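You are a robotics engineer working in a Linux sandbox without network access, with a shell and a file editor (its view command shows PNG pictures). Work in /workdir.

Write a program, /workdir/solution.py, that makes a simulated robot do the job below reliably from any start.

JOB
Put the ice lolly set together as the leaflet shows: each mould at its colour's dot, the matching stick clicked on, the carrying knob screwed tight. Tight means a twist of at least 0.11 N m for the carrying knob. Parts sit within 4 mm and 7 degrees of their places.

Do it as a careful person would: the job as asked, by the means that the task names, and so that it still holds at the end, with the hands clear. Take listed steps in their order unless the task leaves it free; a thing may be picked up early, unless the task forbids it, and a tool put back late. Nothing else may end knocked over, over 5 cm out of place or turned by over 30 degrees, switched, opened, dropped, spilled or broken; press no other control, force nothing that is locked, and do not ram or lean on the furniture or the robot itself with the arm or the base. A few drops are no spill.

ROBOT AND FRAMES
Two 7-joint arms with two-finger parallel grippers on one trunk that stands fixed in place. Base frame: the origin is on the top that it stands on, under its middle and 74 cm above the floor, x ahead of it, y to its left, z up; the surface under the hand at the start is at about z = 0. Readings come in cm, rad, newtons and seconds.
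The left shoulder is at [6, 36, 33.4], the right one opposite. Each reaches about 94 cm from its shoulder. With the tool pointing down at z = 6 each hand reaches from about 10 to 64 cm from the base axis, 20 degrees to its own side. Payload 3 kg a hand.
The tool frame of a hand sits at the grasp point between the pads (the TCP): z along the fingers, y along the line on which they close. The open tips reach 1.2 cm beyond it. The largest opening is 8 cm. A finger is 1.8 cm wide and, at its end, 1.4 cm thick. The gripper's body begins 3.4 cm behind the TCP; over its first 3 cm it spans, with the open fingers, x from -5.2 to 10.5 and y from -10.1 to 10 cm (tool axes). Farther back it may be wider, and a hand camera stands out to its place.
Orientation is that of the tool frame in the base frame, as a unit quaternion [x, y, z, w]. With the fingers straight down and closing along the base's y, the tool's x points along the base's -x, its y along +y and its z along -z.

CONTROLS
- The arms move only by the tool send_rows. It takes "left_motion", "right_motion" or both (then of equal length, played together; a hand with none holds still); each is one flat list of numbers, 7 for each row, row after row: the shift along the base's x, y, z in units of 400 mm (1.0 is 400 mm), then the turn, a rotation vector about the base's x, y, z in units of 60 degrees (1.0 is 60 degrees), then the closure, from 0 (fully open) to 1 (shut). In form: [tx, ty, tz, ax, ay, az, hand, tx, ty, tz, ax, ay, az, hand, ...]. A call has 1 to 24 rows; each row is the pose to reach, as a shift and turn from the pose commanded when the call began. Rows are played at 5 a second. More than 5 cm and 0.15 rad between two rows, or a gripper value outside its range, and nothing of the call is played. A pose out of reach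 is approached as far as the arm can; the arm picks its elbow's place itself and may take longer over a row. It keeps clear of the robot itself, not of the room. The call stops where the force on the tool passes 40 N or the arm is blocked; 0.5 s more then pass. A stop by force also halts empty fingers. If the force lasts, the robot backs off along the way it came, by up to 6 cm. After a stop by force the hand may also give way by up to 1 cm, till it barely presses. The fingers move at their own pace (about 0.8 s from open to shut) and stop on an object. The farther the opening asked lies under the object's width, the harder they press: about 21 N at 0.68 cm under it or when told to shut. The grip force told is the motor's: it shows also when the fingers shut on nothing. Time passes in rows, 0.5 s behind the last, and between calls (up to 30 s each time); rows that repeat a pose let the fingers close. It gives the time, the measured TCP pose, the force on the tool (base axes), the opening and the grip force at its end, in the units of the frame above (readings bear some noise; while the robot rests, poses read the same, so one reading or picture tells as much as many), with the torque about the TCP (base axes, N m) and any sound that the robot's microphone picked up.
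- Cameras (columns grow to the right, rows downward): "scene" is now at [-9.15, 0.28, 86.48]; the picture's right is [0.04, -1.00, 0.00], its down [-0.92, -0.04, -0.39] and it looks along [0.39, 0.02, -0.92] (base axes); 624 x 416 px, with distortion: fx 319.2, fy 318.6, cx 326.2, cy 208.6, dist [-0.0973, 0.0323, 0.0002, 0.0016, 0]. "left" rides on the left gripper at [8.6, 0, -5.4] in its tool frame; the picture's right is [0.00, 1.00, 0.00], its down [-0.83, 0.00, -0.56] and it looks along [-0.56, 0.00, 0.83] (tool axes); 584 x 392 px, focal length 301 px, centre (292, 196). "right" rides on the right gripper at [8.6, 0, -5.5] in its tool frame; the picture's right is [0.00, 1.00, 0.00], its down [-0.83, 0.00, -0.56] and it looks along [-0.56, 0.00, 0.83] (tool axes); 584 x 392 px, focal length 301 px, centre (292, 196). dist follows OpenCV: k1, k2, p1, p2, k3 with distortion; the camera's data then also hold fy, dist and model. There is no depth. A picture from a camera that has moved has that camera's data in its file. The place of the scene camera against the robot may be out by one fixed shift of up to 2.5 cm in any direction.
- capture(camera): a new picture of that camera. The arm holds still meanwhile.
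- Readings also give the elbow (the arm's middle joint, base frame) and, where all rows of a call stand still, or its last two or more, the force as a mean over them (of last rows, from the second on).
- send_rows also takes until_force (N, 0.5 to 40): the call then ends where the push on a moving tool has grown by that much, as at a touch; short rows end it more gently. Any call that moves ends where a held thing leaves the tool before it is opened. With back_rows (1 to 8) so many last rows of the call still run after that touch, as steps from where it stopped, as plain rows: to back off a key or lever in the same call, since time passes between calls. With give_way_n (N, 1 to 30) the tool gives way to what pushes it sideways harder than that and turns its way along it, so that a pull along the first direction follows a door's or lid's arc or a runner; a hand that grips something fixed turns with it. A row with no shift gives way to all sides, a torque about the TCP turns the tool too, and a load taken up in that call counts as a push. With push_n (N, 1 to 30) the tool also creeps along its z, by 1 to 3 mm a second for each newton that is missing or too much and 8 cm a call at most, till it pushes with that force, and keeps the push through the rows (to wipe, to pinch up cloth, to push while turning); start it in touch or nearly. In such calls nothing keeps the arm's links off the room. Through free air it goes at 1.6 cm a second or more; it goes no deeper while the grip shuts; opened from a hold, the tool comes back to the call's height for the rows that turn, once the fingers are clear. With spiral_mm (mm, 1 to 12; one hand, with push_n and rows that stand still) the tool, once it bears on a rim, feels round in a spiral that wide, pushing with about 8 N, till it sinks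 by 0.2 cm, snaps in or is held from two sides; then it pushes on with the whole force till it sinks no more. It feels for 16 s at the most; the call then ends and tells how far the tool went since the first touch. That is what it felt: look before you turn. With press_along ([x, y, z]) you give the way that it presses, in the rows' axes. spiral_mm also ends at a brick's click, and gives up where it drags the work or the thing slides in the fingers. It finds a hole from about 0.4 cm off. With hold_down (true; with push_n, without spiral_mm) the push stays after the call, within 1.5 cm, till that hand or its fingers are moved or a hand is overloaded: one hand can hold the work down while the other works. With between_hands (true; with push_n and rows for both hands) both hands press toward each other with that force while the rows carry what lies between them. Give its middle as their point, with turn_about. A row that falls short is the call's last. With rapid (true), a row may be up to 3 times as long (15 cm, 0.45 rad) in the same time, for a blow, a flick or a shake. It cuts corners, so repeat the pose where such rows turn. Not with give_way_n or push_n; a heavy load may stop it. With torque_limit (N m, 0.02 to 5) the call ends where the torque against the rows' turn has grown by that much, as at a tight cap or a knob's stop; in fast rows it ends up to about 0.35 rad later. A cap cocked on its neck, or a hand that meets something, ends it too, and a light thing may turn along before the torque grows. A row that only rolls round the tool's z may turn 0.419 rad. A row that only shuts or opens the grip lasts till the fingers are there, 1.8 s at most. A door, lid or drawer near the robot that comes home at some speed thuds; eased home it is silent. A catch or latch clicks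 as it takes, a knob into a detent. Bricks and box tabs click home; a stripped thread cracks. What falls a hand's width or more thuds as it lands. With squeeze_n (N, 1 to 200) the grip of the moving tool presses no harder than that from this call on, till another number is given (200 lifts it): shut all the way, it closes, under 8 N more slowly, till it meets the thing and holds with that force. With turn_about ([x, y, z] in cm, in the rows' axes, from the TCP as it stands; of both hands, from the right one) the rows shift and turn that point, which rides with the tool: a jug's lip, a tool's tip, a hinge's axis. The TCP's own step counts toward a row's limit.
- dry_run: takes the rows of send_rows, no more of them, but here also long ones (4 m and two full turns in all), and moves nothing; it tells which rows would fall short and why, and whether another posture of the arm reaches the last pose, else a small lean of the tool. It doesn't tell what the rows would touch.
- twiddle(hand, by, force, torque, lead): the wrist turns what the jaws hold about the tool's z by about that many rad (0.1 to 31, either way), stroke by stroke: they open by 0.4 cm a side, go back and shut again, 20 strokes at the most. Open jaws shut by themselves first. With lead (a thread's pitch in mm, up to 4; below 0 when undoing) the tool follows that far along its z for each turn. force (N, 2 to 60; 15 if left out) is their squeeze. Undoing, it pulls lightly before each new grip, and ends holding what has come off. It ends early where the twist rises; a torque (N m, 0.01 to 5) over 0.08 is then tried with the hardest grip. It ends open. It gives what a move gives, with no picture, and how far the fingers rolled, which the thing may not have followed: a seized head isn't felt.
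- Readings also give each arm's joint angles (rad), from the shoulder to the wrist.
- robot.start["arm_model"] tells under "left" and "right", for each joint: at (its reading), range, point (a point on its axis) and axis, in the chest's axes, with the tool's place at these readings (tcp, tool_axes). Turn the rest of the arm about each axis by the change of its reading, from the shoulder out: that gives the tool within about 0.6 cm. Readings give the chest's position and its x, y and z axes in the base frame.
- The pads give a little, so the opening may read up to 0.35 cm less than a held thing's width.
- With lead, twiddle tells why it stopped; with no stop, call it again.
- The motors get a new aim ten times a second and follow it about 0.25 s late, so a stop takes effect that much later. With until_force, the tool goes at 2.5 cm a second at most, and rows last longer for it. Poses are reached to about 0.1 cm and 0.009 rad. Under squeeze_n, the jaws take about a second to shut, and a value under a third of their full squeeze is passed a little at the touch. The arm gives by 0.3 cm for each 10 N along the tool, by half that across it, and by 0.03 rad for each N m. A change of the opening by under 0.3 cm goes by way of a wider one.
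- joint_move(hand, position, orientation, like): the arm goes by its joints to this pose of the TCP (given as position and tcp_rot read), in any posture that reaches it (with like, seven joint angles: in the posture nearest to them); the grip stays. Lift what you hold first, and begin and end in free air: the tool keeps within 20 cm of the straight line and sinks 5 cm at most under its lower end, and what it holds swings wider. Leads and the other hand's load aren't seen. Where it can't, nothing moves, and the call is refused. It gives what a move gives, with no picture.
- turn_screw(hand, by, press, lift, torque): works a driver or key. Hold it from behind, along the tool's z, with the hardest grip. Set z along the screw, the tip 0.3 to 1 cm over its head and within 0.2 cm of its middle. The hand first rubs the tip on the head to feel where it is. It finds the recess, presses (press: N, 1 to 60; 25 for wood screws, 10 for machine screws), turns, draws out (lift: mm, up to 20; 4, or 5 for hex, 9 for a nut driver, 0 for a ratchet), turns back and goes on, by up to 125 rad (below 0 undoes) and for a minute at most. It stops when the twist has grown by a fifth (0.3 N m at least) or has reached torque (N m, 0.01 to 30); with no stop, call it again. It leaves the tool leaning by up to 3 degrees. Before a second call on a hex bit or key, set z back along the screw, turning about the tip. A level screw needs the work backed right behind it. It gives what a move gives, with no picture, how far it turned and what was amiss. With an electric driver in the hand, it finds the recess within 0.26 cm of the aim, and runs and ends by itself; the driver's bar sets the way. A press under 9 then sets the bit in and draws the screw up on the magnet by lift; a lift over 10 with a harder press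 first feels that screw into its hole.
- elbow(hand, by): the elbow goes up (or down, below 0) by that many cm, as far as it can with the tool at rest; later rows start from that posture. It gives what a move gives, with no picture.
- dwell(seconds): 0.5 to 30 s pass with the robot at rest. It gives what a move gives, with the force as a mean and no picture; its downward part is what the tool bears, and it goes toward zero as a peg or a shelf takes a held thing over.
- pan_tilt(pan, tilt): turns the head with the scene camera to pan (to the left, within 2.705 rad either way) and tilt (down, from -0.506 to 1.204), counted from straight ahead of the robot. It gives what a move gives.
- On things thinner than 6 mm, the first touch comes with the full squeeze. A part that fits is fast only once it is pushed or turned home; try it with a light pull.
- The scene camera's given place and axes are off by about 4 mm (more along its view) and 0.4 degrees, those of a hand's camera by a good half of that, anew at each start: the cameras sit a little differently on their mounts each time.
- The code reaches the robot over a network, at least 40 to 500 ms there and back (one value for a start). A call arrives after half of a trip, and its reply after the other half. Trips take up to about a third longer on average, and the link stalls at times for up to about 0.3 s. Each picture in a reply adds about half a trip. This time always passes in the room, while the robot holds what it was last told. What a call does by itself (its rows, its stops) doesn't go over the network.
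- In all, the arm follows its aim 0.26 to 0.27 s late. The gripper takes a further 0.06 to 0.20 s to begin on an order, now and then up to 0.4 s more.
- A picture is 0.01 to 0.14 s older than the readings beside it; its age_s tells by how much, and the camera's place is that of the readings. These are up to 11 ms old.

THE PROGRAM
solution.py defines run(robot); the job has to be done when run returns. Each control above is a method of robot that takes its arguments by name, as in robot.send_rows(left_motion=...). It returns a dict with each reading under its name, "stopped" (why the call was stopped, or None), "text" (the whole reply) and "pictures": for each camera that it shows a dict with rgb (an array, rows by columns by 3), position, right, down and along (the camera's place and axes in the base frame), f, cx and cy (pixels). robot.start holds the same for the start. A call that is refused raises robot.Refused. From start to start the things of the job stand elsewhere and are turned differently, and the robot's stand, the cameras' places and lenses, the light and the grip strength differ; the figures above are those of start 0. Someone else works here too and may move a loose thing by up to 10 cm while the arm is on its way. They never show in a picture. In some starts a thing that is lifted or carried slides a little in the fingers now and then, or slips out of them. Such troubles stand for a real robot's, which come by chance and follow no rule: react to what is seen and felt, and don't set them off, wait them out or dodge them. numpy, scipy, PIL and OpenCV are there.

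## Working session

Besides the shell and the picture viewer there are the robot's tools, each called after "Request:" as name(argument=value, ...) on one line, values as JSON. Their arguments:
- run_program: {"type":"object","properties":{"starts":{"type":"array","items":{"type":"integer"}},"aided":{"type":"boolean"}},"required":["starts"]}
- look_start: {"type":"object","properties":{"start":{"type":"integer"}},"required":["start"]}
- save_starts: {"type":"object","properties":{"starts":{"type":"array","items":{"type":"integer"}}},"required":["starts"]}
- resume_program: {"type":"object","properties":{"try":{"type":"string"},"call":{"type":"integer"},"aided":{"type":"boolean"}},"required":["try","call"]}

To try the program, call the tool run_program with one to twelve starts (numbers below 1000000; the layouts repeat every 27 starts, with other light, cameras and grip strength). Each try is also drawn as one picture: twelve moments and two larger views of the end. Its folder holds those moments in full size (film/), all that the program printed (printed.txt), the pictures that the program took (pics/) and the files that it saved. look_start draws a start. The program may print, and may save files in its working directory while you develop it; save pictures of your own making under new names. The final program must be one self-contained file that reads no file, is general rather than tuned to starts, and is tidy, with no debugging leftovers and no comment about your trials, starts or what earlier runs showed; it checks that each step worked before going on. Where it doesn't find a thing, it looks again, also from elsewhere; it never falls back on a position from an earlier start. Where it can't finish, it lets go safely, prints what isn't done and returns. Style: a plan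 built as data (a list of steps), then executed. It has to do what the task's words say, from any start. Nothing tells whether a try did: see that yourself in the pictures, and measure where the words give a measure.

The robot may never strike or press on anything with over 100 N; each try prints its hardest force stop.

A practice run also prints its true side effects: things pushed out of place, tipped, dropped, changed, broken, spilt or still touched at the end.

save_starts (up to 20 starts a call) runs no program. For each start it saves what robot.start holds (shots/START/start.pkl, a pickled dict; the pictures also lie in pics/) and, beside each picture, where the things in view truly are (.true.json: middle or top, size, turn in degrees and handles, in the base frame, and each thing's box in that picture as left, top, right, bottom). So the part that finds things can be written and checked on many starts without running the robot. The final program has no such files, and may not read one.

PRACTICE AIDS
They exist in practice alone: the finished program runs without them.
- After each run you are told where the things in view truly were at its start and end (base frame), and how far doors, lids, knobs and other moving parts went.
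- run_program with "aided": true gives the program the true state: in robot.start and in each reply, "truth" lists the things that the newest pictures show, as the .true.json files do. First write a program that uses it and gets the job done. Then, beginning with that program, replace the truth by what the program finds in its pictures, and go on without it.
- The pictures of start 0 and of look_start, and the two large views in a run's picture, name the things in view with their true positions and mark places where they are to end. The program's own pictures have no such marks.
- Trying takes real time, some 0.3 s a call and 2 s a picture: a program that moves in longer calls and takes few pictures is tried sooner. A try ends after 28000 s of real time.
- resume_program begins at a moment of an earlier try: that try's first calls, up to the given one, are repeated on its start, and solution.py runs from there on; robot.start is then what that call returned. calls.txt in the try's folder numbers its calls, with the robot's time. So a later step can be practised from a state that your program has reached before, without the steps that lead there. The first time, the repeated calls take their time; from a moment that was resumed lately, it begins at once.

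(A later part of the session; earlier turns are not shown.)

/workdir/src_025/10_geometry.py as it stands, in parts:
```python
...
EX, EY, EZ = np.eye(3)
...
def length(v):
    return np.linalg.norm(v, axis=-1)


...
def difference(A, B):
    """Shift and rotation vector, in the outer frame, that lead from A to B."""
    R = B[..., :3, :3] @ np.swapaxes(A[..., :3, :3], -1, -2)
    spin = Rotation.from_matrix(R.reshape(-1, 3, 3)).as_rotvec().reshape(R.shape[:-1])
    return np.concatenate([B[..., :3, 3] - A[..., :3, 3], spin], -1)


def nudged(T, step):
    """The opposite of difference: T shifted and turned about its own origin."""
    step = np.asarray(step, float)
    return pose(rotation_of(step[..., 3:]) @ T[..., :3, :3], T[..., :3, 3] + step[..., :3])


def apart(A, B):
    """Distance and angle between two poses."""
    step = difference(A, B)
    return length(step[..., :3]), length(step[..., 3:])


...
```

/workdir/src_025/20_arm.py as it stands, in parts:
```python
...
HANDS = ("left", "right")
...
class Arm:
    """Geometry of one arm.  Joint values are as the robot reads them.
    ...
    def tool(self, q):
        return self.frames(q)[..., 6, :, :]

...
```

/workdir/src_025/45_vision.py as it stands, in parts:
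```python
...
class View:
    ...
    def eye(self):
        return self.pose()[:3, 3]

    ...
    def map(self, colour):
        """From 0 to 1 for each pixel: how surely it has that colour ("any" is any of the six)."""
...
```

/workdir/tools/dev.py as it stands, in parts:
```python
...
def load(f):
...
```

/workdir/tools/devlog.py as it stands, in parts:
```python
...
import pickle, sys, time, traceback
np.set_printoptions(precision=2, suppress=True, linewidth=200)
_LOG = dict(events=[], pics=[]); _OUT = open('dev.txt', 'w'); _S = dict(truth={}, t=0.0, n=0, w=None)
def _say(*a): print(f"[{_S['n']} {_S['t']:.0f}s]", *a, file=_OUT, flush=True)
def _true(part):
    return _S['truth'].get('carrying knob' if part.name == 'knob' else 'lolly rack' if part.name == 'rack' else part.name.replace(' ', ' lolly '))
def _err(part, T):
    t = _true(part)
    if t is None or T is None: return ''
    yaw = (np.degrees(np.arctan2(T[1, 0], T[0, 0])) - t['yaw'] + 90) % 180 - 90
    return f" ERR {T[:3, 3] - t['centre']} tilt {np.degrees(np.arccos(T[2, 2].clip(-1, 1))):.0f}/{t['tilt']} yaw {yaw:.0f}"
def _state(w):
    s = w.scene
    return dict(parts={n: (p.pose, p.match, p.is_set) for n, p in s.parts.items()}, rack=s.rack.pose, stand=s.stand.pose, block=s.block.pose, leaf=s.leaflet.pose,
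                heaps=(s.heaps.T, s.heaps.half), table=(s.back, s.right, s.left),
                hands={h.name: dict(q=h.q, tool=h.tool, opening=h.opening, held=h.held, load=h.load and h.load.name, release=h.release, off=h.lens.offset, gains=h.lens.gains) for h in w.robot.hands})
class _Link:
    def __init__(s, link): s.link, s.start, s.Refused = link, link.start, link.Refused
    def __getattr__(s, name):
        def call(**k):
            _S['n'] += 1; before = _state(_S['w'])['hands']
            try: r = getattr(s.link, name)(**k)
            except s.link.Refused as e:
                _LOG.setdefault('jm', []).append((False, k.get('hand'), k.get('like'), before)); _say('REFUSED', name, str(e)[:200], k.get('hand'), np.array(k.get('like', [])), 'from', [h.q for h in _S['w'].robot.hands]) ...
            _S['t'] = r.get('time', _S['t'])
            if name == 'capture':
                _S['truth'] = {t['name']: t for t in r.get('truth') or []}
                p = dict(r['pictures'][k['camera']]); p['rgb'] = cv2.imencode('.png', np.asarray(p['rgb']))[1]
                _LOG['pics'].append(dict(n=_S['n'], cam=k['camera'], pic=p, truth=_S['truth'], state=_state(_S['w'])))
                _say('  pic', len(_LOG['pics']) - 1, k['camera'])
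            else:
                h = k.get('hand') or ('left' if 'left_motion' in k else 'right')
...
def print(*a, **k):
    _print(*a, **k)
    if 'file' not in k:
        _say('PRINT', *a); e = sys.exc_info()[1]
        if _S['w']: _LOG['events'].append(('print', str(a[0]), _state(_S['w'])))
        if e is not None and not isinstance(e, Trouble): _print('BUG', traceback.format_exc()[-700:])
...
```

```bash
cd /workdir && cat > /tmp/jm.py <<'EOF'
from rl import *
import glob
rows=[]
for d in sorted(glob.glob('runs/02[1259]_start*')):
    try: L=pickle.load(open(d+'/log.pkl','rb'))
    except Exception as e: continue
    st=L.get('start')
    for ok,h,like,before in L.get('jm',[]):
        if like is None: continue
        b=before[h]; o=before['left' if h=='right' else 'right']
        rows.append((d[5:],ok,h,np.array(like),b['q'],b['load'],o['q'],b['opening']))
    del L
pickle.dump(rows,open('/tmp/jm.pkl','wb'))
print(len(rows), sum(not r[1] for r in rows))
print(st['arm_model']['right']['range'])
import collections
C=collections.Counter()
for r in rows:
    a,b=r[4],r[3]
    key=(a[5]<0, b[5]<0, min(a[5],b[5])<0.3)
    C[key,r[1]]+=1
for k in sorted(C): print(k,C[k])
for r in rows:
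    a,b=r[4],r[3]
    if a[5]<0 and b[5]>0: print(r[0],r[1],r[2][0],a,b,r[5])
EOF
./py /tmp/jm.py | cut -c1-170
```

```text
4495 92
[[-2.86234, 2.86234], [-1.72788, 1.72788], [-2.86234, 2.86234], [0.10472, 3.03687], [-2.86234, 2.86234], [-0.57596, 3.12414], [-3.64774, 2.07694]]
((np.False_, np.False_, np.False_), False) 22
((np.False_, np.False_, np.False_), True) 4051
((np.False_, np.False_, np.True_), False) 5
((np.False_, np.False_, np.True_), True) 139
((np.False_, np.True_, np.True_), False) 5
((np.False_, np.True_, np.True_), True) 40
((np.True_, np.False_, np.True_), False) 33
((np.True_, np.False_, np.True_), True) 38
((np.True_, np.True_, np.True_), False) 27
((np.True_, np.True_, np.True_), True) 135
021_start24 True l [-1.429 -0.288  0.677  2.873 -2.3   -0.363 -2.728] [-0.27570319 -0.17741931 -0.16850351  2.87602994 -0.07493468  0.70314165
 -1.57736727] None
021_start3 True l [ 1.491  0.374 -0.25   2.389 -0.681 -0.232 -3.379] [ 1.0825782   0.47442617  0.20989432  1.9698057  -0.0037285   0.55923408
 -2.94774   ] None
021_start3 True l [ 1.709  0.255 -0.49   2.615 -0.586 -0.145  0.253] [ 1.41341328  0.19049902 -0.60104102  2.19615219  0.03643236  0.72924672
 -1.73784225] None
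022_start12 True l [ 0.604  0.466  0.677  2.332 -0.311 -0.005  0.925] [ 0.52721873 -0.15079439  0.09869218  2.30488802  0.33276689  1.48217963
 -0.63620405] green stick
022_start16 False r [ 1.119  0.293 -1.337  2.843  2.339 -0.374  1.239] [ 1.36915533 -0.00782472 -1.1103836   2.77146177  0.99336839  0.03972322
  1.25094785] orange stick
022_start16 True r [ 1.15   0.19  -0.216  2.475  0.522 -0.438  0.087] [ 1.07103816  0.02884472 -0.49296836  2.58740961  0.27994205  0.09276847
 -0.00524985] orange stick
022_start20 True l [ 0.632  0.459  0.23   2.236 -0.468 -0.035 -1.597] [ 0.70096045  0.2636582   0.29115768  2.05361837 -0.27509454  0.56102175
 -2.13949324] None
022_start20 True l [ 0.773  0.443  0.176  2.255  0.108 -0.049 -2.075] [ 0.83210815  0.43536441  0.17938406  1.94211886 -0.08679834  0.49966465
 -2.30715736] None
022_start20 True l [ 0.648  0.459  0.213  2.231 -0.499 -0.033 -1.566] [ 0.75919555  0.42860152  0.21602128  1.99622278 -0.37246245  0.45672974
 -2.06727225] None
022_start20 True l [ 0.785  0.442  0.169  2.257  0.134 -0.052 -2.094] [ 9.53617517e-01  4.18826985e-01  3.59555121e-02  2.00647442e+00
  6.45851542e-04  4.40437115e-01 -2.35875524e+00] None
022_start20 True l [ 0.822  0.443  0.152  2.25   0.25  -0.049 -2.19 ] [ 0.97980773  0.4326024   0.01908564  1.94447059  0.05074895  0.4871231
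 -2.39689947] None
022_start20 True l [ 0.813  0.44   0.159  2.253  0.25  -0.054 -2.194] [ 0.97453275  0.4306613   0.02331768  1.94603095  0.05077467  0.48496399
 -2.39895639] None
022_start20 True l [ 0.618  0.463  0.236  2.229 -0.518 -0.033 -1.552] [ 0.69440321  0.2652749   0.29611295  2.05294821 -0.29556789  0.55930749
 -2.11954919] None
022_start20 True l [ 0.782  0.442  0.171  2.255  0.115 -0.047 -2.08 ] [ 0.83641812  0.43457107  0.17675558  1.9424561  -0.08410685  0.5006486
 -2.30926559] None
022_start20 True l [ 0.773  0.443  0.173  2.257  0.087 -0.052 -2.056] [ 0.83107327  0.43522446  0.17919987  1.94345719 -0.09639485  0.4980361
 -2.29906354] None
022_start20 True l [ 0.777  0.443  0.178  2.257  0.134 -0.054 -2.098] [ 9.51332139e-01  4.32061650e-01  4.01746563e-02  1.94851240e+00
 -1.56381745e-05  4.84621424e-01 -2.35866610e+00] None
022_start25 True r [-0.761  0.36   0.665  2.667 -0.62  -0.03  -2.175] [-1.40182761  0.30662408  1.34399627  2.70918935 -0.49135654  0.1541402
 -2.26950331] yellow stick
022_start5 True l [-1.606  0.347  2.138  2.745 -1.328 -0.197 -2.463] [-0.95451351  0.8689727   1.44976174  2.64746306 -2.28286496  0.27499788
 -1.92180662] orange stick
022_start5 True l [-1.157  0.278  1.812  2.438 -2.152 -0.255 -2.621] [-0.9614488   0.8732713   1.4523136   2.65001619 -2.28849568  0.27445204
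 -1.92090055] orange stick
022_start5 False l [-0.887  0.251  1.401  2.463 -1.449 -0.126 -1.95 ] [-0.96003676  0.8824918   1.45236295  2.64977155 -2.29219829  0.28168873
 -1.92101277] orange stick
022_start5 True l [-0.887  0.251  1.401  2.463 -1.449 -0.126 -1.95 ] [-1.24590574  0.82648037  2.22910149  2.24611815 -0.85363191  0.78126261
 -2.53335499] orange stick
022_start8 True r [ 1.475 -0.255 -2.028  2.909  1.962 -0.206  0.66 ] [ 0.65384792 -0.54408509 -0.86940312  2.45997753  1.05035861  0.72016415
  0.53421619] None
022_start8 False r [ 1.063  1.197 -1.534  2.702 -2.161 -0.485  0.86 ] [ 1.15416181 -0.1282785  -1.05077768  2.37446777 -0.83268695  1.35689595
 -0.79070029] red stick
022_start8 True r [ 1.063  1.197 -1.534  2.702 -2.161 -0.485  0.86 ] [ 1.3564141   1.40459665 -1.40264538  2.719061   -1.70353469  0.05292045
  0.35018489] red stick
022_start8 True r [-1.96   0.239  1.443  2.838  2.635 -0.349  0.63 ] [-1.22846402 -0.09633312  1.02606527  2.65499842  1.7038811   0.46587172
  0.4683867 ] None
022_start8 True r [ 1.183 -0.347 -1.541  2.838  2.644 -0.469  0.73 ] [ 0.5915 -0.4735 -0.7705  2.369   1.322   0.5655  0.365 ] None
022_start8 True r [ 0.951 -0.511 -1.45   2.864  1.923 -0.079  0.361] [ 0.61940439 -0.70227667 -0.81160081  2.70670145  0.75272856  0.57121978
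  0.34113143] None
022_start8 True r [ 0.08   0.216 -1.141  2.897 -2.498 -0.328 -0.93 ] [-0.09188681 -0.11516983 -0.03328293  2.63091791 -1.52136715  0.39242584
 -0.81399373] orange stick
025_start11 True r [-1.981  0.293  1.768  2.855  2.564 -0.262 -1.508] [-0.9905 -0.1535  0.884   2.3775  1.282   0.669  -0.754 ] None
025_start11 False l [ 1.614 -0.098 -0.607  2.642 -0.133 -0.176 -3.241] [ 1.23849472 -0.55525855 -0.1450355   2.67362035 -0.12581453  0.73673819
 -1.8676637 ] red stick
025_start11 True l [ 1.614 -0.098 -0.607  2.642 -0.133 -0.176 -3.241] [ 0.807  -0.349  -0.3035  2.271  -0.0665  0.712  -3.241 ] red stick
025_start13 True r [-0.675  0.209  0.803  2.847  2.313 -0.202  1.389] [-0.46922617  0.18901236  0.37841561  2.32530892  1.99480351  0.08127698
  0.83228064] orange stick
025_start13 False r [ 0.436  0.281 -0.632  2.74   1.862 -0.101 -0.628] [ 0.05824015 -0.27030862 -0.11950594  2.75104902  1.09102914  0.85454624
  0.48271711] red stick
025_start13 True r [ 0.38  -0.342 -0.311  2.768  2.265 -0.148 -0.881] [-0.09489795 -0.39101846 -0.04322396  2.52525415  1.757265    0.90924854
  0.10132851] red stick
025_start17 True r [ 1.157  0.424 -1.372  2.845  2.349 -0.126 -1.087] [ 0.82287449  0.60850432 -1.10546878  2.76289363  2.49064259  0.05651874
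 -1.21332773] None
025_start17 False r [ 1.922  0.346 -2.229  2.822  2.519 -0.387 -1.463] [ 0.41239978  0.03348629 -0.69823462  2.66165848  1.06333141  0.89065101
  0.03436835] orange stick
025_start17 False r [ 1.922  0.346 -2.229  2.822  2.519 -0.387 -1.463] [ 1.38187034  0.96925546 -1.42856095  2.72961521  1.96867945  0.47635933
 -0.2610799 ] orange stick
025_start17 True r [ 1.922  0.346 -2.229  2.822  2.519 -0.387 -1.463] [ 1.55572552  0.06769513 -1.79112837  2.5423213   2.01986615  0.12786317
 -0.99992361] orange stick
025_start20 True r [ 1.045 -0.686  0.157  2.929 -0.541 -0.044 -1.698] [ 0.7421413  -0.21492563  0.53894619  2.8547237  -0.36713697  0.35006661
 -1.75263545] green mould
025_start22 False r [ 1.337  0.309 -1.433  2.89   2.309 -0.304 -0.768] [ 0.87008855  0.13870382 -1.0104568   2.798807    1.65661895  0.27298001
 -0.13871477] orange stick
025_start22 False r [ 1.649  0.066 -1.129  2.573  2.056 -0.367 -0.14 ] [ 0.55169421 -0.25188497 -0.71042097  2.76131378  0.82887098  0.6596534
  0.60822759] orange stick
025_start22 False r [ 1.237 -0.101 -0.782  2.536  2.541 -0.475 -0.682] [ 1.16050632 -0.21711586 -0.34566987  2.65421328  1.69129353  0.06968119
  0.3713581 ] orange stick
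025_start22 False r [ 1.134 -0.284 -0.689  2.449  2.321 -0.426 -1.038] [ 0.33338262 -0.693241    0.06246872  2.68373245  1.30077788  0.76146028
  0.04972114] orange stick
025_start22 False r [ 0.063 -0.602 -0.026  1.911  2.243 -0.447 -0.976] [ 0.         -0.6         0.          1.9         1.49849701  0.62664036
  0.06253482] orange stick
025_start22 False r [ 0.449 -0.251 -0.019  2.423  1.838 -0.442 -0.794] [-0.37181981 -0.36218348  0.35375037  2.52379934  1.09118374  1.60302811
  0.78771288] orange stick
025_start22 False r [ 0.449 -0.251 -0.019  2.423  1.838 -0.442 -0.794] [ 0.30801781 -0.06070249 -0.11285156  2.70174962 -0.01424491  0.50020303
 -2.93372041] orange stick
025_start22 False r [ 0.243 -0.375  0.047  2.546  1.824 -0.466 -0.976] [ 0.33220829 -0.77669788  0.29835022  2.73149634  0.82585893  0.21380776
 -1.94225886] orange stick
025_start22 False r [ 0.173 -0.227 -0.007  2.78   1.665 -0.464 -1.063] [-0.28023462 -0.88625723  0.58054343  2.4658141   2.11820501  0.42639418
 -0.32093646] orange stick
025_start22 False r [ 0.173 -0.227 -0.007  2.78   1.665 -0.464 -1.063] [-0.08081496 -0.54590641  0.37122395  2.65659733  0.18503169  0.09162876
 -1.32766264] orange stick
025_start22 False r [ 0.201 -0.696  0.063  2.662  2.403 -0.26  -1.381] [ 0.14352989 -0.51256797  0.05827634  2.70947886  0.95371553  0.24175023
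 -0.85386889] orange stick
025_start22 True r [ 0.201 -0.696  0.063  2.662  2.403 -0.26  -1.381] [ 0.10243247  0.07605817  0.82374503  2.37751216  2.2592813   0.50927203
 -0.93661928] orange stick
025_start26 False r [ 1.058  0.075 -0.531  2.69   1.175 -0.152 -1.696] [ 1.27190688 -0.04677417 -0.15409691  2.53718359  0.54717432  0.12605337
 -3.04982925] orange stick
025_start26 False r [ 1.223 -0.183 -0.548  2.747  1.587 -0.241 -2.051] [ 0.91728441 -0.19705923 -0.2249088   2.74732909  0.1657013   0.06676339
 -1.81039671] orange stick
025_start26 False r [ 1.358 -0.374 -0.674  2.656  2.073 -0.426 -2.621] [ 1.27190688 -0.04677417 -0.15409691  2.53718359  0.54717432  0.12605337
 -3.04982925] orange stick
025_start26 False r [ 1.358 -0.374 -0.674  2.656  2.073 -0.426 -2.621] [ 0.37782844 -0.50918637  0.32990913  2.5599044   0.63622248  0.34260602
 -2.13592151] orange stick
025_start26 False r [ 2.000e-03 -6.020e-01 -2.000e-03  1.904e+00  2.073e+00 -4.210e-01
 -2.623e+00] [-0.12049297 -0.41938691  0.4261231   2.02121856  0.76981076  0.27432119
 -2.17413195] orange stick
025_start26 False r [ 2.000e-03 -6.020e-01 -2.000e-03  1.904e+00  2.073e+00 -4.210e-01
 -2.623e+00] [-0.13600736 -0.38478723 -0.01014514  2.27600094  1.03401596  0.12007186
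 -1.97916256] orange stick
025_start26 False r [ 0.281 -0.344 -0.091  1.709  1.646 -0.515 -2.124] [-0.41030053 -0.10147926  0.56536179  1.19926245  0.45759157  0.20331905
 -0.86175574] orange stick
025_start26 False r [ 0.281 -0.344 -0.091  1.709  1.646 -0.515 -2.124] [ 0.09723432 -0.82774478  0.23269067  1.87471278  0.78361694  1.12419493
 -1.97141732] orange stick
025_start26 True r [ 0.49  -0.513  0.271  2.011  1.461 -0.293 -2.175] [ 0.01327931 -0.23266854  0.28718433  2.85279897  0.43301807  0.0056557
 -1.34506502] orange stick
025_start8 False r [ 0.883  1.114 -1.438  2.71  -1.974 -0.323  0.63 ] [ 1.39266602  0.43042562 -1.45134303  2.75988517 -1.39462535  0.52585162
  0.09382183] red stick
025_start8 False r [ 1.515  1.004 -1.888  2.833 -1.583 -0.288  0.066] [ 1.24710808 -0.15896843 -1.16325736  2.39503397 -0.84266666  1.36418304
 -0.79795878] red stick
025_start8 False r [ 1.515  1.004 -1.888  2.833 -1.583 -0.288  0.066] [ 1.41804711  0.49376039 -1.53010584  2.43673695  0.32233668  1.45063776
 -1.81785083] red stick
025_start8 False r [ 1.763  0.572 -2.136  2.791 -1.745 -0.323 -0.531] [ 0.86455049  0.08847017 -1.1221415   2.60417279 -0.5920873   0.60058166
 -1.37890792] red stick
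025_start8 False r [ 1.623  1.134 -1.909  2.295 -2.079 -0.452 -0.145] [ 1.35885546 -0.49988246 -0.99593531  2.16546491 -0.93980439  1.59001336
 -1.18540946] red stick
025_start8 False r [ 2.466 -0.04  -1.651  1.993 -2.353 -0.19  -0.152] [ 1.69450329  0.44137964 -0.84194161  1.56813434 -1.22145361  0.4345712
 -0.13269608] red stick
025_start8 True r [ 1.855  0.159 -1.265  1.724 -2.55  -0.056 -0.913] [ 2.22584405 -0.35349039 -1.03687212  2.4276649  -2.49225955  0.25775064
 -1.38394402] red stick
025_start9 True r [ 1.18   0.422 -1.166  2.815  1.92  -0.162 -0.555] [ 1.09411078  0.78897559 -0.99284078  2.7301515   2.22549998  0.10979682
 -0.65820498] None
025_start9 False r [ 1.278  0.581 -1.216  2.829  2.004 -0.021 -0.552] [ 2.59913516  0.24957832 -1.80071999  2.44968851  2.49748122  0.12699217
  0.01847881] orange stick
025_start9 True r [ 1.278  0.581 -1.216  2.829  2.004 -0.021 -0.552] [ 0.93731349  0.39410915 -1.0355282   2.51577107  1.61363794  0.25768217
 -0.15375759] orange stick
025_start9 True r [ 1.183 -0.307 -0.192  2.8    0.023 -0.08  -0.77 ] [ 0.  -0.6  0.   1.9  0.   1.6  0. ] None
```

```bash
cd /workdir && cat > /tmp/jm2.py <<'EOF'
from rl import *
rows=pickle.load(open('/tmp/jm.pkl','rb'))
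d=pickle.load(open('shots/0/start.pkl','rb'))
arms={n:Arm(d['arm_model'][n],np.array(d['chest position'])) for n in HANDS}
F=[]
for run,ok,h,like,q0,load,oq,op in rows:
    arm=arms[h]; qs=np.linspace(q0,like,21); T=arm.tool(qs)
    step=difference(T[0],T[-1]); line=nudged(T[0],np.linspace(0,1,21)[:,None]*step)
    dist,ang=apart(T,line)
    up=T[0,:3,:3].T@EZ
    tilt=np.arccos(np.clip((T[:,:3,:3]@up)[:,2],-1,1))
    path=T[:,:3,3]
    tz=T[:,2,2]
    F.append(dict(run=run,ok=ok,h=h,load=load,stray=dist.max(),ang=ang.max(),tot=length(step[3:]),tilt=tilt.max(),tiltx=tilt.max()-tilt[-1],tiltend=tilt[-1],sink=min(path[0,2],path[-1,2])-path[:,2].min(),tzmax=tz.max(),tz0=tz[0],tz1=tz[-1],q0=q0,q1=like,dq=np.abs(like-q0).max(),zmin=path[:,2].min()))
pickle.dump(F,open('/tmp/jmF.pkl','wb'))
for ld in (True,False):
    S=[f for f in F if bool(f['load'])==ld]
    print('load',ld,len(S),sum(not f['ok'] for f in S))
    for k in ('stray','ang','tot','tilt','tiltx','tiltend','sink','tzmax','tz0','tz1','dq','zmin'):
        a=np.array([f[k] for f in S if f['ok']]); b=np.array([f[k] for f in S if not f['ok']])
        print(f'  {k:8s} ok',np.percentile(a,[5,50,90,97,99,100]).round(2),' ref',np.percentile(b,[0,10,25,50,75,100]).round(2))
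EOF
./py /tmp/jm2.py
```

```text
load True 1153 63
  stray    ok [ 0.12  1.76  5.98  9.97 13.15 14.92]  ref [ 0.55  2.34  4.22  5.84  7.95 15.  ]
  ang      ok [0.   0.04 0.19 0.35 0.52 3.14]  ref [0.02 0.07 0.11 0.16 0.29 3.13]
  tot      ok [0.   0.91 1.99 2.44 2.89 3.14]  ref [0.26 0.49 0.79 1.27 2.1  3.09]
  tilt     ok [0.   0.23 1.   1.39 1.72 2.08]  ref [0.17 0.27 0.43 0.61 1.13 2.73]
  tiltx    ok [0.   0.   0.02 0.11 0.22 0.36]  ref [0.   0.   0.   0.   0.   0.61]
  tiltend  ok [0.   0.21 1.   1.39 1.72 2.08]  ref [0.01 0.24 0.4  0.59 1.07 2.26]
  sink     ok [0.   0.   0.02 0.88 2.14 3.21]  ref [0.   0.   0.   0.   0.3  2.77]
  tzmax    ok [-1.   -0.94 -0.37  0.1   0.28  0.55]  ref [-0.97 -0.88 -0.79 -0.69 -0.45  0.43]
  tz0      ok [-1.   -0.97 -0.62 -0.2   0.14  0.55]  ref [-1.   -0.97 -0.89 -0.82 -0.61  0.43]
  tz1      ok [-1.   -0.97 -0.56 -0.    0.21  0.49]  ref [-1.   -1.   -0.89 -0.75 -0.55  0.26]
  dq       ok [0.16 0.9  1.85 2.21 2.57 3.54]  ref [0.63 0.78 1.02 1.35 1.87 4.06]
  zmin     ok [ 9.41 17.22 28.18 39.32 50.49 79.62]  ref [ 7.74 10.91 15.01 19.07 26.01 82.72]
load False 3342 29
  stray    ok [ 0.12  3.45 11.15 13.35 14.15 14.94]  ref [0.000e+00 1.000e-02 3.000e-02 1.200e-01 5.850e+00 1.243e+01]
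  ang      ok [0.   0.05 0.2  0.28 0.67 3.14]  ref [0.   0.   0.   0.   0.02 0.69]
  tot      ok [0.   1.03 1.91 2.42 2.85 3.14]  ref [0.03 0.05 0.06 0.19 0.66 2.59]
  tilt     ok [0.01 0.36 0.97 1.31 1.65 2.22]  ref [0.01 0.03 0.05 0.08 0.32 1.95]
  tiltx    ok [0.   0.   0.   0.02 0.09 0.56]  ref [0. 0. 0. 0. 0. 0.]
  tiltend  ok [0.   0.36 0.97 1.3  1.6  2.22]  ref [0.01 0.03 0.05 0.08 0.32 1.95]
  sink     ok [0.   0.   0.   0.31 0.58 3.73]  ref [0.   0.   0.   0.   0.   0.25]
  tzmax    ok [-0.99 -0.84 -0.55 -0.27  0.11  0.56]  ref [-0.99 -0.99 -0.99 -0.98 -0.97  0.52]
  tz0      ok [-1.   -0.96 -0.64 -0.42  0.03  0.56]  ref [-1.   -1.   -0.99 -0.99 -0.97 -0.69]
  tz1      ok [-1.   -0.95 -0.65 -0.47 -0.05  0.56]  ref [-1.   -0.99 -0.99 -0.98 -0.98  0.52]
  dq       ok [0.16 0.83 1.6  2.05 2.4  3.29]  ref [0.03 0.05 0.11 0.17 0.81 1.6 ]
  zmin     ok [10.49 21.94 39.75 48.16 57.39 64.43]  ref [ 6.86  8.7   8.75 10.27 10.34 41.1 ]
```

```bash
cd /workdir && cat > /tmp/jm3.py <<'EOF'
from rl import *
np.set_printoptions(precision=2,suppress=True,linewidth=200)
F=pickle.load(open('/tmp/jmF.pkl','rb'))
for f in F:
    if not f['ok'] and f['q0'][5]>0 and (f['load'] or f['dq']>0.4): print(f['run'],f['h'][0],f['q0'],f['q1'],f['load'],f"z{f['zmin']:.0f} st{f['stray']:.0f}")
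import collections
print()
for ld in (True,False):
  for lo,hi in ((-1,-0.35),(-0.35,-0.2),(-0.2,0),(0,0.2),(0.2,0.5),(0.5,4)):
    S=[f for f in F if bool(f['load'])==ld and lo<=min(f['q0'][5],f['q1'][5])<hi]
    up=[f for f in S if f['q1'][5]-f['q0'][5]>0.25]; dn=[f for f in S if f['q1'][5]-f['q0'][5]<-0.25]; sm=[f for f in S if abs(f['q1'][5]-f['q0'][5])<=0.25]
    print(ld,lo,hi,*[f"{sum(not f['ok'] for f in X)}/{len(X)}" for X in (up,dn,sm)])
EOF
./py /tmp/jm3.py
```

```text
021_start15 r [-0.45 -0.02  1.37  2.45 -0.1   1.04 -1.17] [-0.86  0.39  2.14  2.35 -0.38  1.04 -0.82] red stick z18 st4
021_start15 r [ 0.56  0.38  0.09  2.24 -0.26  0.79  0.74] [ 0.67  0.08 -0.38  2.37  0.74  1.66 -2.45] blue stick z8 st6
021_start24 r [-0.78  0.34  0.75  2.72  1.5   1.8   1.32] [-0.58  0.12  0.74  2.52  0.97  1.57 -2.58] blue stick z23 st1
021_start4 r [ 1.15  0.86  0.05  1.38 -0.15  0.9   1.48] [ 0.28  0.12  0.15  2.21  0.48  1.77 -2.35] knob z10 st8
021_start6 l [ 0.84  0.89  0.74  1.11 -0.53  1.07 -3.29] [1.05 0.25 0.06 2.11 0.23 0.96 0.77] orange stick z19 st5
021_start6 l [ 1.25 -0.12 -0.16  2.58  0.47  0.08  1.32] [ 0.44  0.15  0.09  2.55  0.84  1.02 -0.4 ] red stick z12 st5
022_start10 l [ 0.  -0.6 -0.   1.9  0.   1.6  0. ] [ 0.02 -0.12 -0.03  2.85 -0.01  0.41 -1.57] None z13 st9
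022_start12 r [-0.  -0.6  0.   1.9  0.   1.6  0. ] [-0.68  0.21  0.42  2.54 -0.49  1.14 -0.24] None z10 st11
022_start18 r [-0.35  0.01  1.42  2.47  0.02  0.93  1.63] [-0.94  0.42  2.05  2.53 -0.49  0.88  2.01] green stick z17 st3
022_start18 r [-0.35  0.01  1.42  2.47  0.02  0.93  1.63] [-1.07  0.58  2.39  2.16 -0.39  1.45  1.99] green stick z18 st6
022_start20 r [-0.01 -0.6   0.01  1.9   0.    1.6   0.  ] [-0.12  0.18  0.03  2.69 -0.01  0.35 -0.25] None z7 st11
022_start21 l [ 0.  -0.6  0.   1.9 -0.   1.6  0. ] [ 0.02 -0.07 -0.06  2.74 -0.01  0.74 -1.57] None z13 st9
022_start5 l [ 1.18 -0.08 -0.17  2.49  0.27  0.27 -1.75] [ 2.19 -0.24 -1.29  2.56  2.59  0.11  0.16] orange stick z19 st5
022_start5 l [ 1.47 -0.36 -0.57  2.67  1.    0.16 -0.45] [ 2.19 -0.24 -1.29  2.56  2.59  0.11  0.16] orange stick z19 st2
022_start5 l [ 0.  -0.6  0.   1.9  0.   1.6  0. ] [ 0.2  -0.06 -0.    2.7  -0.    0.5  -1.9 ] orange stick z15 st9
022_start5 l [ 0.21 -0.06 -0.01  2.7  -0.01  0.5  -1.9 ] [-1.73  0.25  2.24  2.74 -1.29 -0.31 -2.46] orange stick z13 st9
022_start5 l [-0.  -0.6  0.   1.9 -0.   1.6  0. ] [ 0.2  -0.06 -0.    2.7  -0.    0.5  -1.9 ] orange stick z15 st9
022_start5 l [-0.88  0.2   1.13  2.78 -0.97  0.1  -1.98] [-1.98  0.47  2.28  2.85 -1.93 -0.3  -2.08] orange stick z11 st3
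022_start7 r [ 0.01 -0.6  -0.01  1.9  -0.01  1.6   0.  ] [ 0.53  0.29 -0.52  2.26  1.59  2.43 -1.52] None z41 st8
022_start8 r [ 1.   -0.3  -1.17  2.7   1.88  0.06  0.53] [ 1.12 -0.24 -1.68  2.88  2.64 -0.37  0.63] None z9 st5
022_start8 r [ 0.26 -0.04 -0.32  2.75 -0.28  1.23 -0.42] [ 0.  -0.6  0.   1.9  0.   1.6  0. ] None z13 st10
025_start11 r [-0.96 -0.28  0.8   2.33  1.23  0.81  0.92] [-2.01  0.27  1.79  2.85  2.63 -0.25  1.57] None z10 st12
025_start20 l [ 0.89 -0.41 -0.13  2.61  1.04  0.56  1.38] [ 1.23 -0.01 -0.14  2.48  0.48  0.15 -0.28] blue stick z26 st2
025_start22 l [-0.28 -0.03  1.41  2.37  0.03  1.33  0.89] [-1.01  0.58  2.4   2.28 -0.13  1.23  1.82] green mould z21 st6
025_start22 r [ 0.2  -0.19  0.07  2.46  0.01  0.87 -0.79] [ 1.01 -0.05  0.04  2.59  0.01  0.02 -3.1 ] orange stick z25 st5
025_start22 l [-0.13  0.18  0.14  2.57  1.19  1.85 -1.89] [-0.97  0.6   2.37  2.16 -0.4   1.45 -1.28] blue stick z23 st13
025_start22 l [-0.68  0.03  1.51  2.35  0.06  1.69 -1.51] [-0.96  0.57  2.23  2.41 -0.48  1.15 -1.26] blue stick z23 st5
025_start26 l [-0.98 -0.38  0.77  2.5   0.33  0.95  1.05] [-1.    0.2   1.56  2.38 -0.12  1.23 -0.4 ] orange mould z19 st5
025_start26 l [-0.58 -0.56  0.8   2.25  0.18  1.62 -0.87] [-0.82  0.1   1.57  2.26 -0.18  1.57 -1.37] orange mould z25 st4
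025_start26 l [-0.54 -0.5   0.94  2.06 -0.08  1.81 -1.84] [-0.75  0.15  1.53  2.28 -0.4   1.52 -1.81] orange mould z24 st4
025_start26 l [-0.69 -0.1   1.31  1.54 -0.27  2.15 -1.59] [-0.85  0.76  1.85  2.59 -0.9   1.04 -1.69] orange mould z22 st13
025_start9 r [1.11 0.81 0.17 1.37 0.77 1.07 1.2 ] [ 1.46 -0.11 -0.48  2.72 -0.06 -0.2  -0.7 ] knob z17 st7

True -1 -0.35 22/27 1/4 0/29
True -0.35 -0.2 7/12 3/6 2/13
True -0.2 0 5/13 0/2 2/10
True 0 0.2 1/22 2/9 2/15
True 0.2 0.5 0/51 0/25 0/40
True 0.5 4 4/184 6/244 6/447
False -1 -0.35 0/4 1/9 9/58
False -0.35 -0.2 0/4 1/4 12/34
False -0.2 0 0/14 0/21 0/14
False 0 0.2 0/4 0/12 0/13
False 0.2 0.5 0/116 2/111 0/41
False 0.5 4 2/961 2/832 0/1090
```

```bash
cd /workdir && sed -n 250,258p runs/025_start22/calls.txt | cut -c1-200; ls tools/x_*; cat build.py; ./py - <<'EOF'
import pickle
d=pickle.load(open('runs/025_start22/log.pkl','rb'))['start']
open('tools/x_split.py','w').write('MODEL='+repr(d['arm_model']['right'])+'\nCHEST='+repr(list(map(float,d['chest position'])))+'''
np.set_printoptions(precision=2, suppress=True, linewidth=200)
def run(robot):
    arm = Arm(MODEL, np.array(CHEST)); S = dict(q=np.array(robot.start['right_joint angles']))
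    print('start', S['q'], robot.start['right_opening'])
    def go(q, like=True):
        T = arm.tool(q)
        try:
            r = robot.joint_move(hand='right', position=T[:3, 3].tolist(), orientation=Rotation.from_matrix(T[:3, :3]).as_quat().tolist(), **(dict(like=list(map(float, q))) if like else {}))
        except robot.Refused as e:
            return False
        S['q'] = np.array(r['right_joint angles']); S['t'] = r['time']
        if np.abs(S['q'] - q).max() > 0.1: print('   got', S['q'], 'for', q)
        return True
    def split(a, b, depth=0):
        if go(b): return 1
        if depth == 4: return -99
        m = (a + b) / 2; n = split(a, m, depth + 1)
        return n if n < 0 else n + split(m, b, depth + 1)
    q0 = S['q'].copy(); q1 = np.array([0., -0.6, 0., 1.9, 1.5, 0.63, 0.06])
    tests = [('full', q1), ('half', (q0 + q1) / 2), ('quarter', q0 + (q1 - q0) / 4), ('eighth', q0 + (q1 - q0) / 8)]
    for j, ds in ((5, (1.08, 0.5, 0.25)), (4, (-0.74, -2.2)), (6, (1.04,))):
        for dd in ds: tests.append((f'q{j + 1} {dd}', q0 + dd * np.eye(7)[j]))
    for name, q in tests:
        ok = go(q); print(name, ok, 'back', split(q, q0) if ok else '')
        if np.abs(S['q'] - q0).max() > 0.1: print('lost', S['q']); break
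    print('split', split(S['q'], q1), S['q'])
    print('split back', split(S['q'], q0), S['q'])
    print('nolike', go(q1, False), S['q'])
''')
EOF
./py build.py tools/x_split.py
```

```text
250 520.8 s joint_move
251 525.6 s joint_move
252 534.0 s joint_move
253 544.4 s joint_move
254 547.3 s joint_move
255 549.4 s joint_move
256 551.2 s joint_move
257 551.3 s capture
258 553.8 s send_rows
tools/x_drag.py
tools/x_dry.py
tools/x_knob.py
tools/x_mini.py
import glob,sys
def build(out='solution.py',extra=(),upto='99'):
    parts=[open(f).read().strip('\n') for f in sorted(glob.glob('/workdir/src/*.py')) if f.split('/')[-1][:2]<=upto]+[open(f).read().strip('\n') for f in extra]
    open('/workdir/'+out,'w').write('\n\n\n'.join(parts)+'\n')
if __name__=='__main__':
    build('core.py'); build('solution.py',sys.argv[1:])
```

```bash
cd /workdir && sed -n 243,250p runs/025_start22/calls.txt; head -3 runs/025_start22/calls.txt
```

```text
243 477.0 s joint_move
244 496.9 s joint_move
245 498.4 s joint_move
246 508.0 s joint_move
247 510.1 s joint_move
248 513.5 s joint_move
249 518.1 s joint_move
250 520.8 s joint_move
1 1.0 s send_rows
2 2.2 s send_rows
3 3.9 s joint_move
```

Request:
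resume_program(try="025_start22", call=248, aided=true)

```text
start 22: the program ran to its end; ended at 523 s after 18 calls; force stops 0; side effects: il orange stick is still touched; picture: runs/026_start22/film.png
truly, at the start (base frame, cm): lolly rack middle [21.4, -1.1, 3.2], turned 18.0 degrees; red lolly mould middle [25.9, 27.0, 4.5], turned -95.0 degrees; orange lolly mould middle [41.9, 41.6, 4.0], turned -170.0 degrees; yellow lolly mould middle [25.3, 19.2, 4.5], turned -95.0 degrees; green lolly mould middle [32.7, 18.6, 4.5], turned -95.0 degrees; blue lolly mould middle [25.8, 48.0, 4.0], turned -9.0 degrees; purple lolly mould middle [33.4, 26.4, 4.5], turned -95.0 degrees; red lolly stick middle [41.9, -53.7, 3.0], turned -86.0 degrees; yellow lolly stick middle [46.7, -30.6, 3.0], turned 132.0 degrees; green lolly stick middle [24.8, -18.7, 5.9], turned -93.0 degrees; blue lolly stick middle [32.7, -19.1, 5.9], turned -93.0 degrees; purple lolly stick middle [24.4, -26.5, 5.9], turned -93.0 degrees; carrying knob middle [18.4, 27.6, 5.7], turned 85.0 degrees; lolly leaflet middle [56.2, 4.3, 13.3], turned -89.0 degrees; orange t-shirt middle [56.8, -40.3, 3.6]; green t-shirt middle [56.1, 41.7, 3.2]
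truly, at the end (base frame, cm): lolly rack middle [21.5, -1.1, 3.2], turned 18.0 degrees; red lolly mould middle [13.5, -0.1, 4.5], turned -162.0 degrees; orange lolly mould middle [20.4, 2.0, 4.5], turned -162.0 degrees; yellow lolly mould middle [27.2, 4.4, 4.5], turned 18.0 degrees; green lolly mould middle [15.7, -6.7, 4.5], turned 18.0 degrees; blue lolly mould middle [22.5, -4.3, 4.5], turned 18.0 degrees; purple lolly mould middle [30.6, -1.7, 7.0], turned -162.0 degrees; red lolly stick middle [41.9, -53.7, 3.0], turned -86.0 degrees; orange lolly stick middle [48.5, -46.6, 75.0], turned 163.0 degrees; yellow lolly stick middle [27.3, 4.4, 7.6], turned 18.0 degrees; green lolly stick middle [24.8, -18.7, 5.9], turned -93.0 degrees; blue lolly stick middle [32.7, -19.1, 5.9], turned -93.0 degrees; purple lolly stick middle [24.4, -26.5, 5.9], turned -93.0 degrees; carrying knob middle [18.0, 28.4, 5.7], turned 78.0 degrees; second window sash middle [80.3, 13.4, 75.0], turned to 0.0 degrees (shut 0.0, open 80.0)
truly, parts that move: second window sash turns from 0 (shut) to 80 (open) degrees: 0 at the start, 0 to 0 on the way, 0 at the end
start [ 0.04 -0.6  -0.02  1.9   2.27 -0.44 -1.  ] 0.25
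full False back 
half True back 1
   got [ 0.07 -0.59 -0.04  1.87  2.17 -0.2  -0.84] for [ 0.03 -0.6  -0.01  1.9   2.08 -0.17 -0.73]
quarter True back 1
   got [ 0.12 -0.61 -0.05  1.92  2.17 -0.47 -0.92] for [ 0.04 -0.6  -0.02  1.9   2.27 -0.44 -1.  ]
eighth True back 1
lost [ 0.12 -0.61 -0.05  1.92  2.17 -0.47 -0.92]
   got [ 0.13 -0.6  -0.07  1.88  2.13 -0.22 -0.82] for [ 0.09 -0.6  -0.04  1.92  2.   -0.2  -0.67]
split 3 [-0.   -0.6   0.    1.9   1.49  0.63  0.07]
split back 3 [ 0.09 -0.6  -0.04  1.92  2.2  -0.46 -0.94]
nolike False [ 0.09 -0.6  -0.04  1.92  2.2  -0.46 -0.94]
```

```bash
cd /workdir && grep -h "pick .* mould\|pick .*stick" runs/02[25]_start*/dev.txt | grep -v " k0 " | grep "out\[-*0\.[0-9 ]* -*0\.[0-9 ]* *0.2" | cut -c1-110 | awk '{$1="";$2="";print}' | cut -c1-70 | sort | head -70; grep -n "def stands" -A12 src/50_finding.py
```

```text
  pick blue mould cost 2.9 right z4.1 w2.5 p0 s0.5 k30 q[ 1.11 0.96 0.
  pick orange mould cost 1.4 left z3.6 w2.5 p0 s0.0 k15 q[-0.19 -0.08 
  pick orange mould left z3.6 w2.5 p0 s0.0 k15 q[ 0.02 -0.07 -0.06 2.7
  pick orange mould left z3.6 w2.5 p0 s0.0 k15 q[-0.2 -0.08 -0.04 2.76
  pick orange mould left z3.6 w2.5 p0 s0.0 k15 q[-0.28 -0.07 -0.11 2.7
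  pick orange mould right z4.1 w2.5 p0 s0.5 k30 q[ 0.99 1.09 0.43 1.13
  pick purple stick cost 1.5 left z3.3 w1.2 p0 s0.0 k15 q[ 0.6 0.71 0.
  pick red mould cost 1.8 right z3.6 w2.5 p15 s0.0 k15 q[ 0.88 0.59 0.
  pick red mould cost 2.6 right z3.6 w2.5 p15 s0.0 k15 q[ 1.19 0.79 0.
  pick red mould right z3.6 w2.5 p15 s0.0 k15 q[ 1.19 0.79 0.05 1.38 0
245:def stands(shape, T):
246-    distance, angle = apart(T, stood_up(shape, T))
247-    return distance < 0.3 and angle < 0.045
248-
249-
250-def fit_part(views, part, T, solids, reaches=(0.8, 0.5, 0.3, 0.2, 0.15)):
251-    """A part's pose near T, and how well it matches.  A pose within another thing matches less."""
252-    solids, outlines, found = solids.near(T[:3, 3], 40), part.outlines(part.colour), []
253-    if T[2, 2] > 0.9995:
254-        found.append(fit(views, outlines[-1:], T, solids, UPRIGHT, reaches) + (0.0,))
255-        T, reaches = found[0][0], reaches[1:]
256-    found.append(fit(views, outlines, T, solids, ANY_POSE, reaches) + (0.03 * len(found),))
257-    T, edges, _ = max(found, key=lambda one: match(one[1]) - one[2])
```

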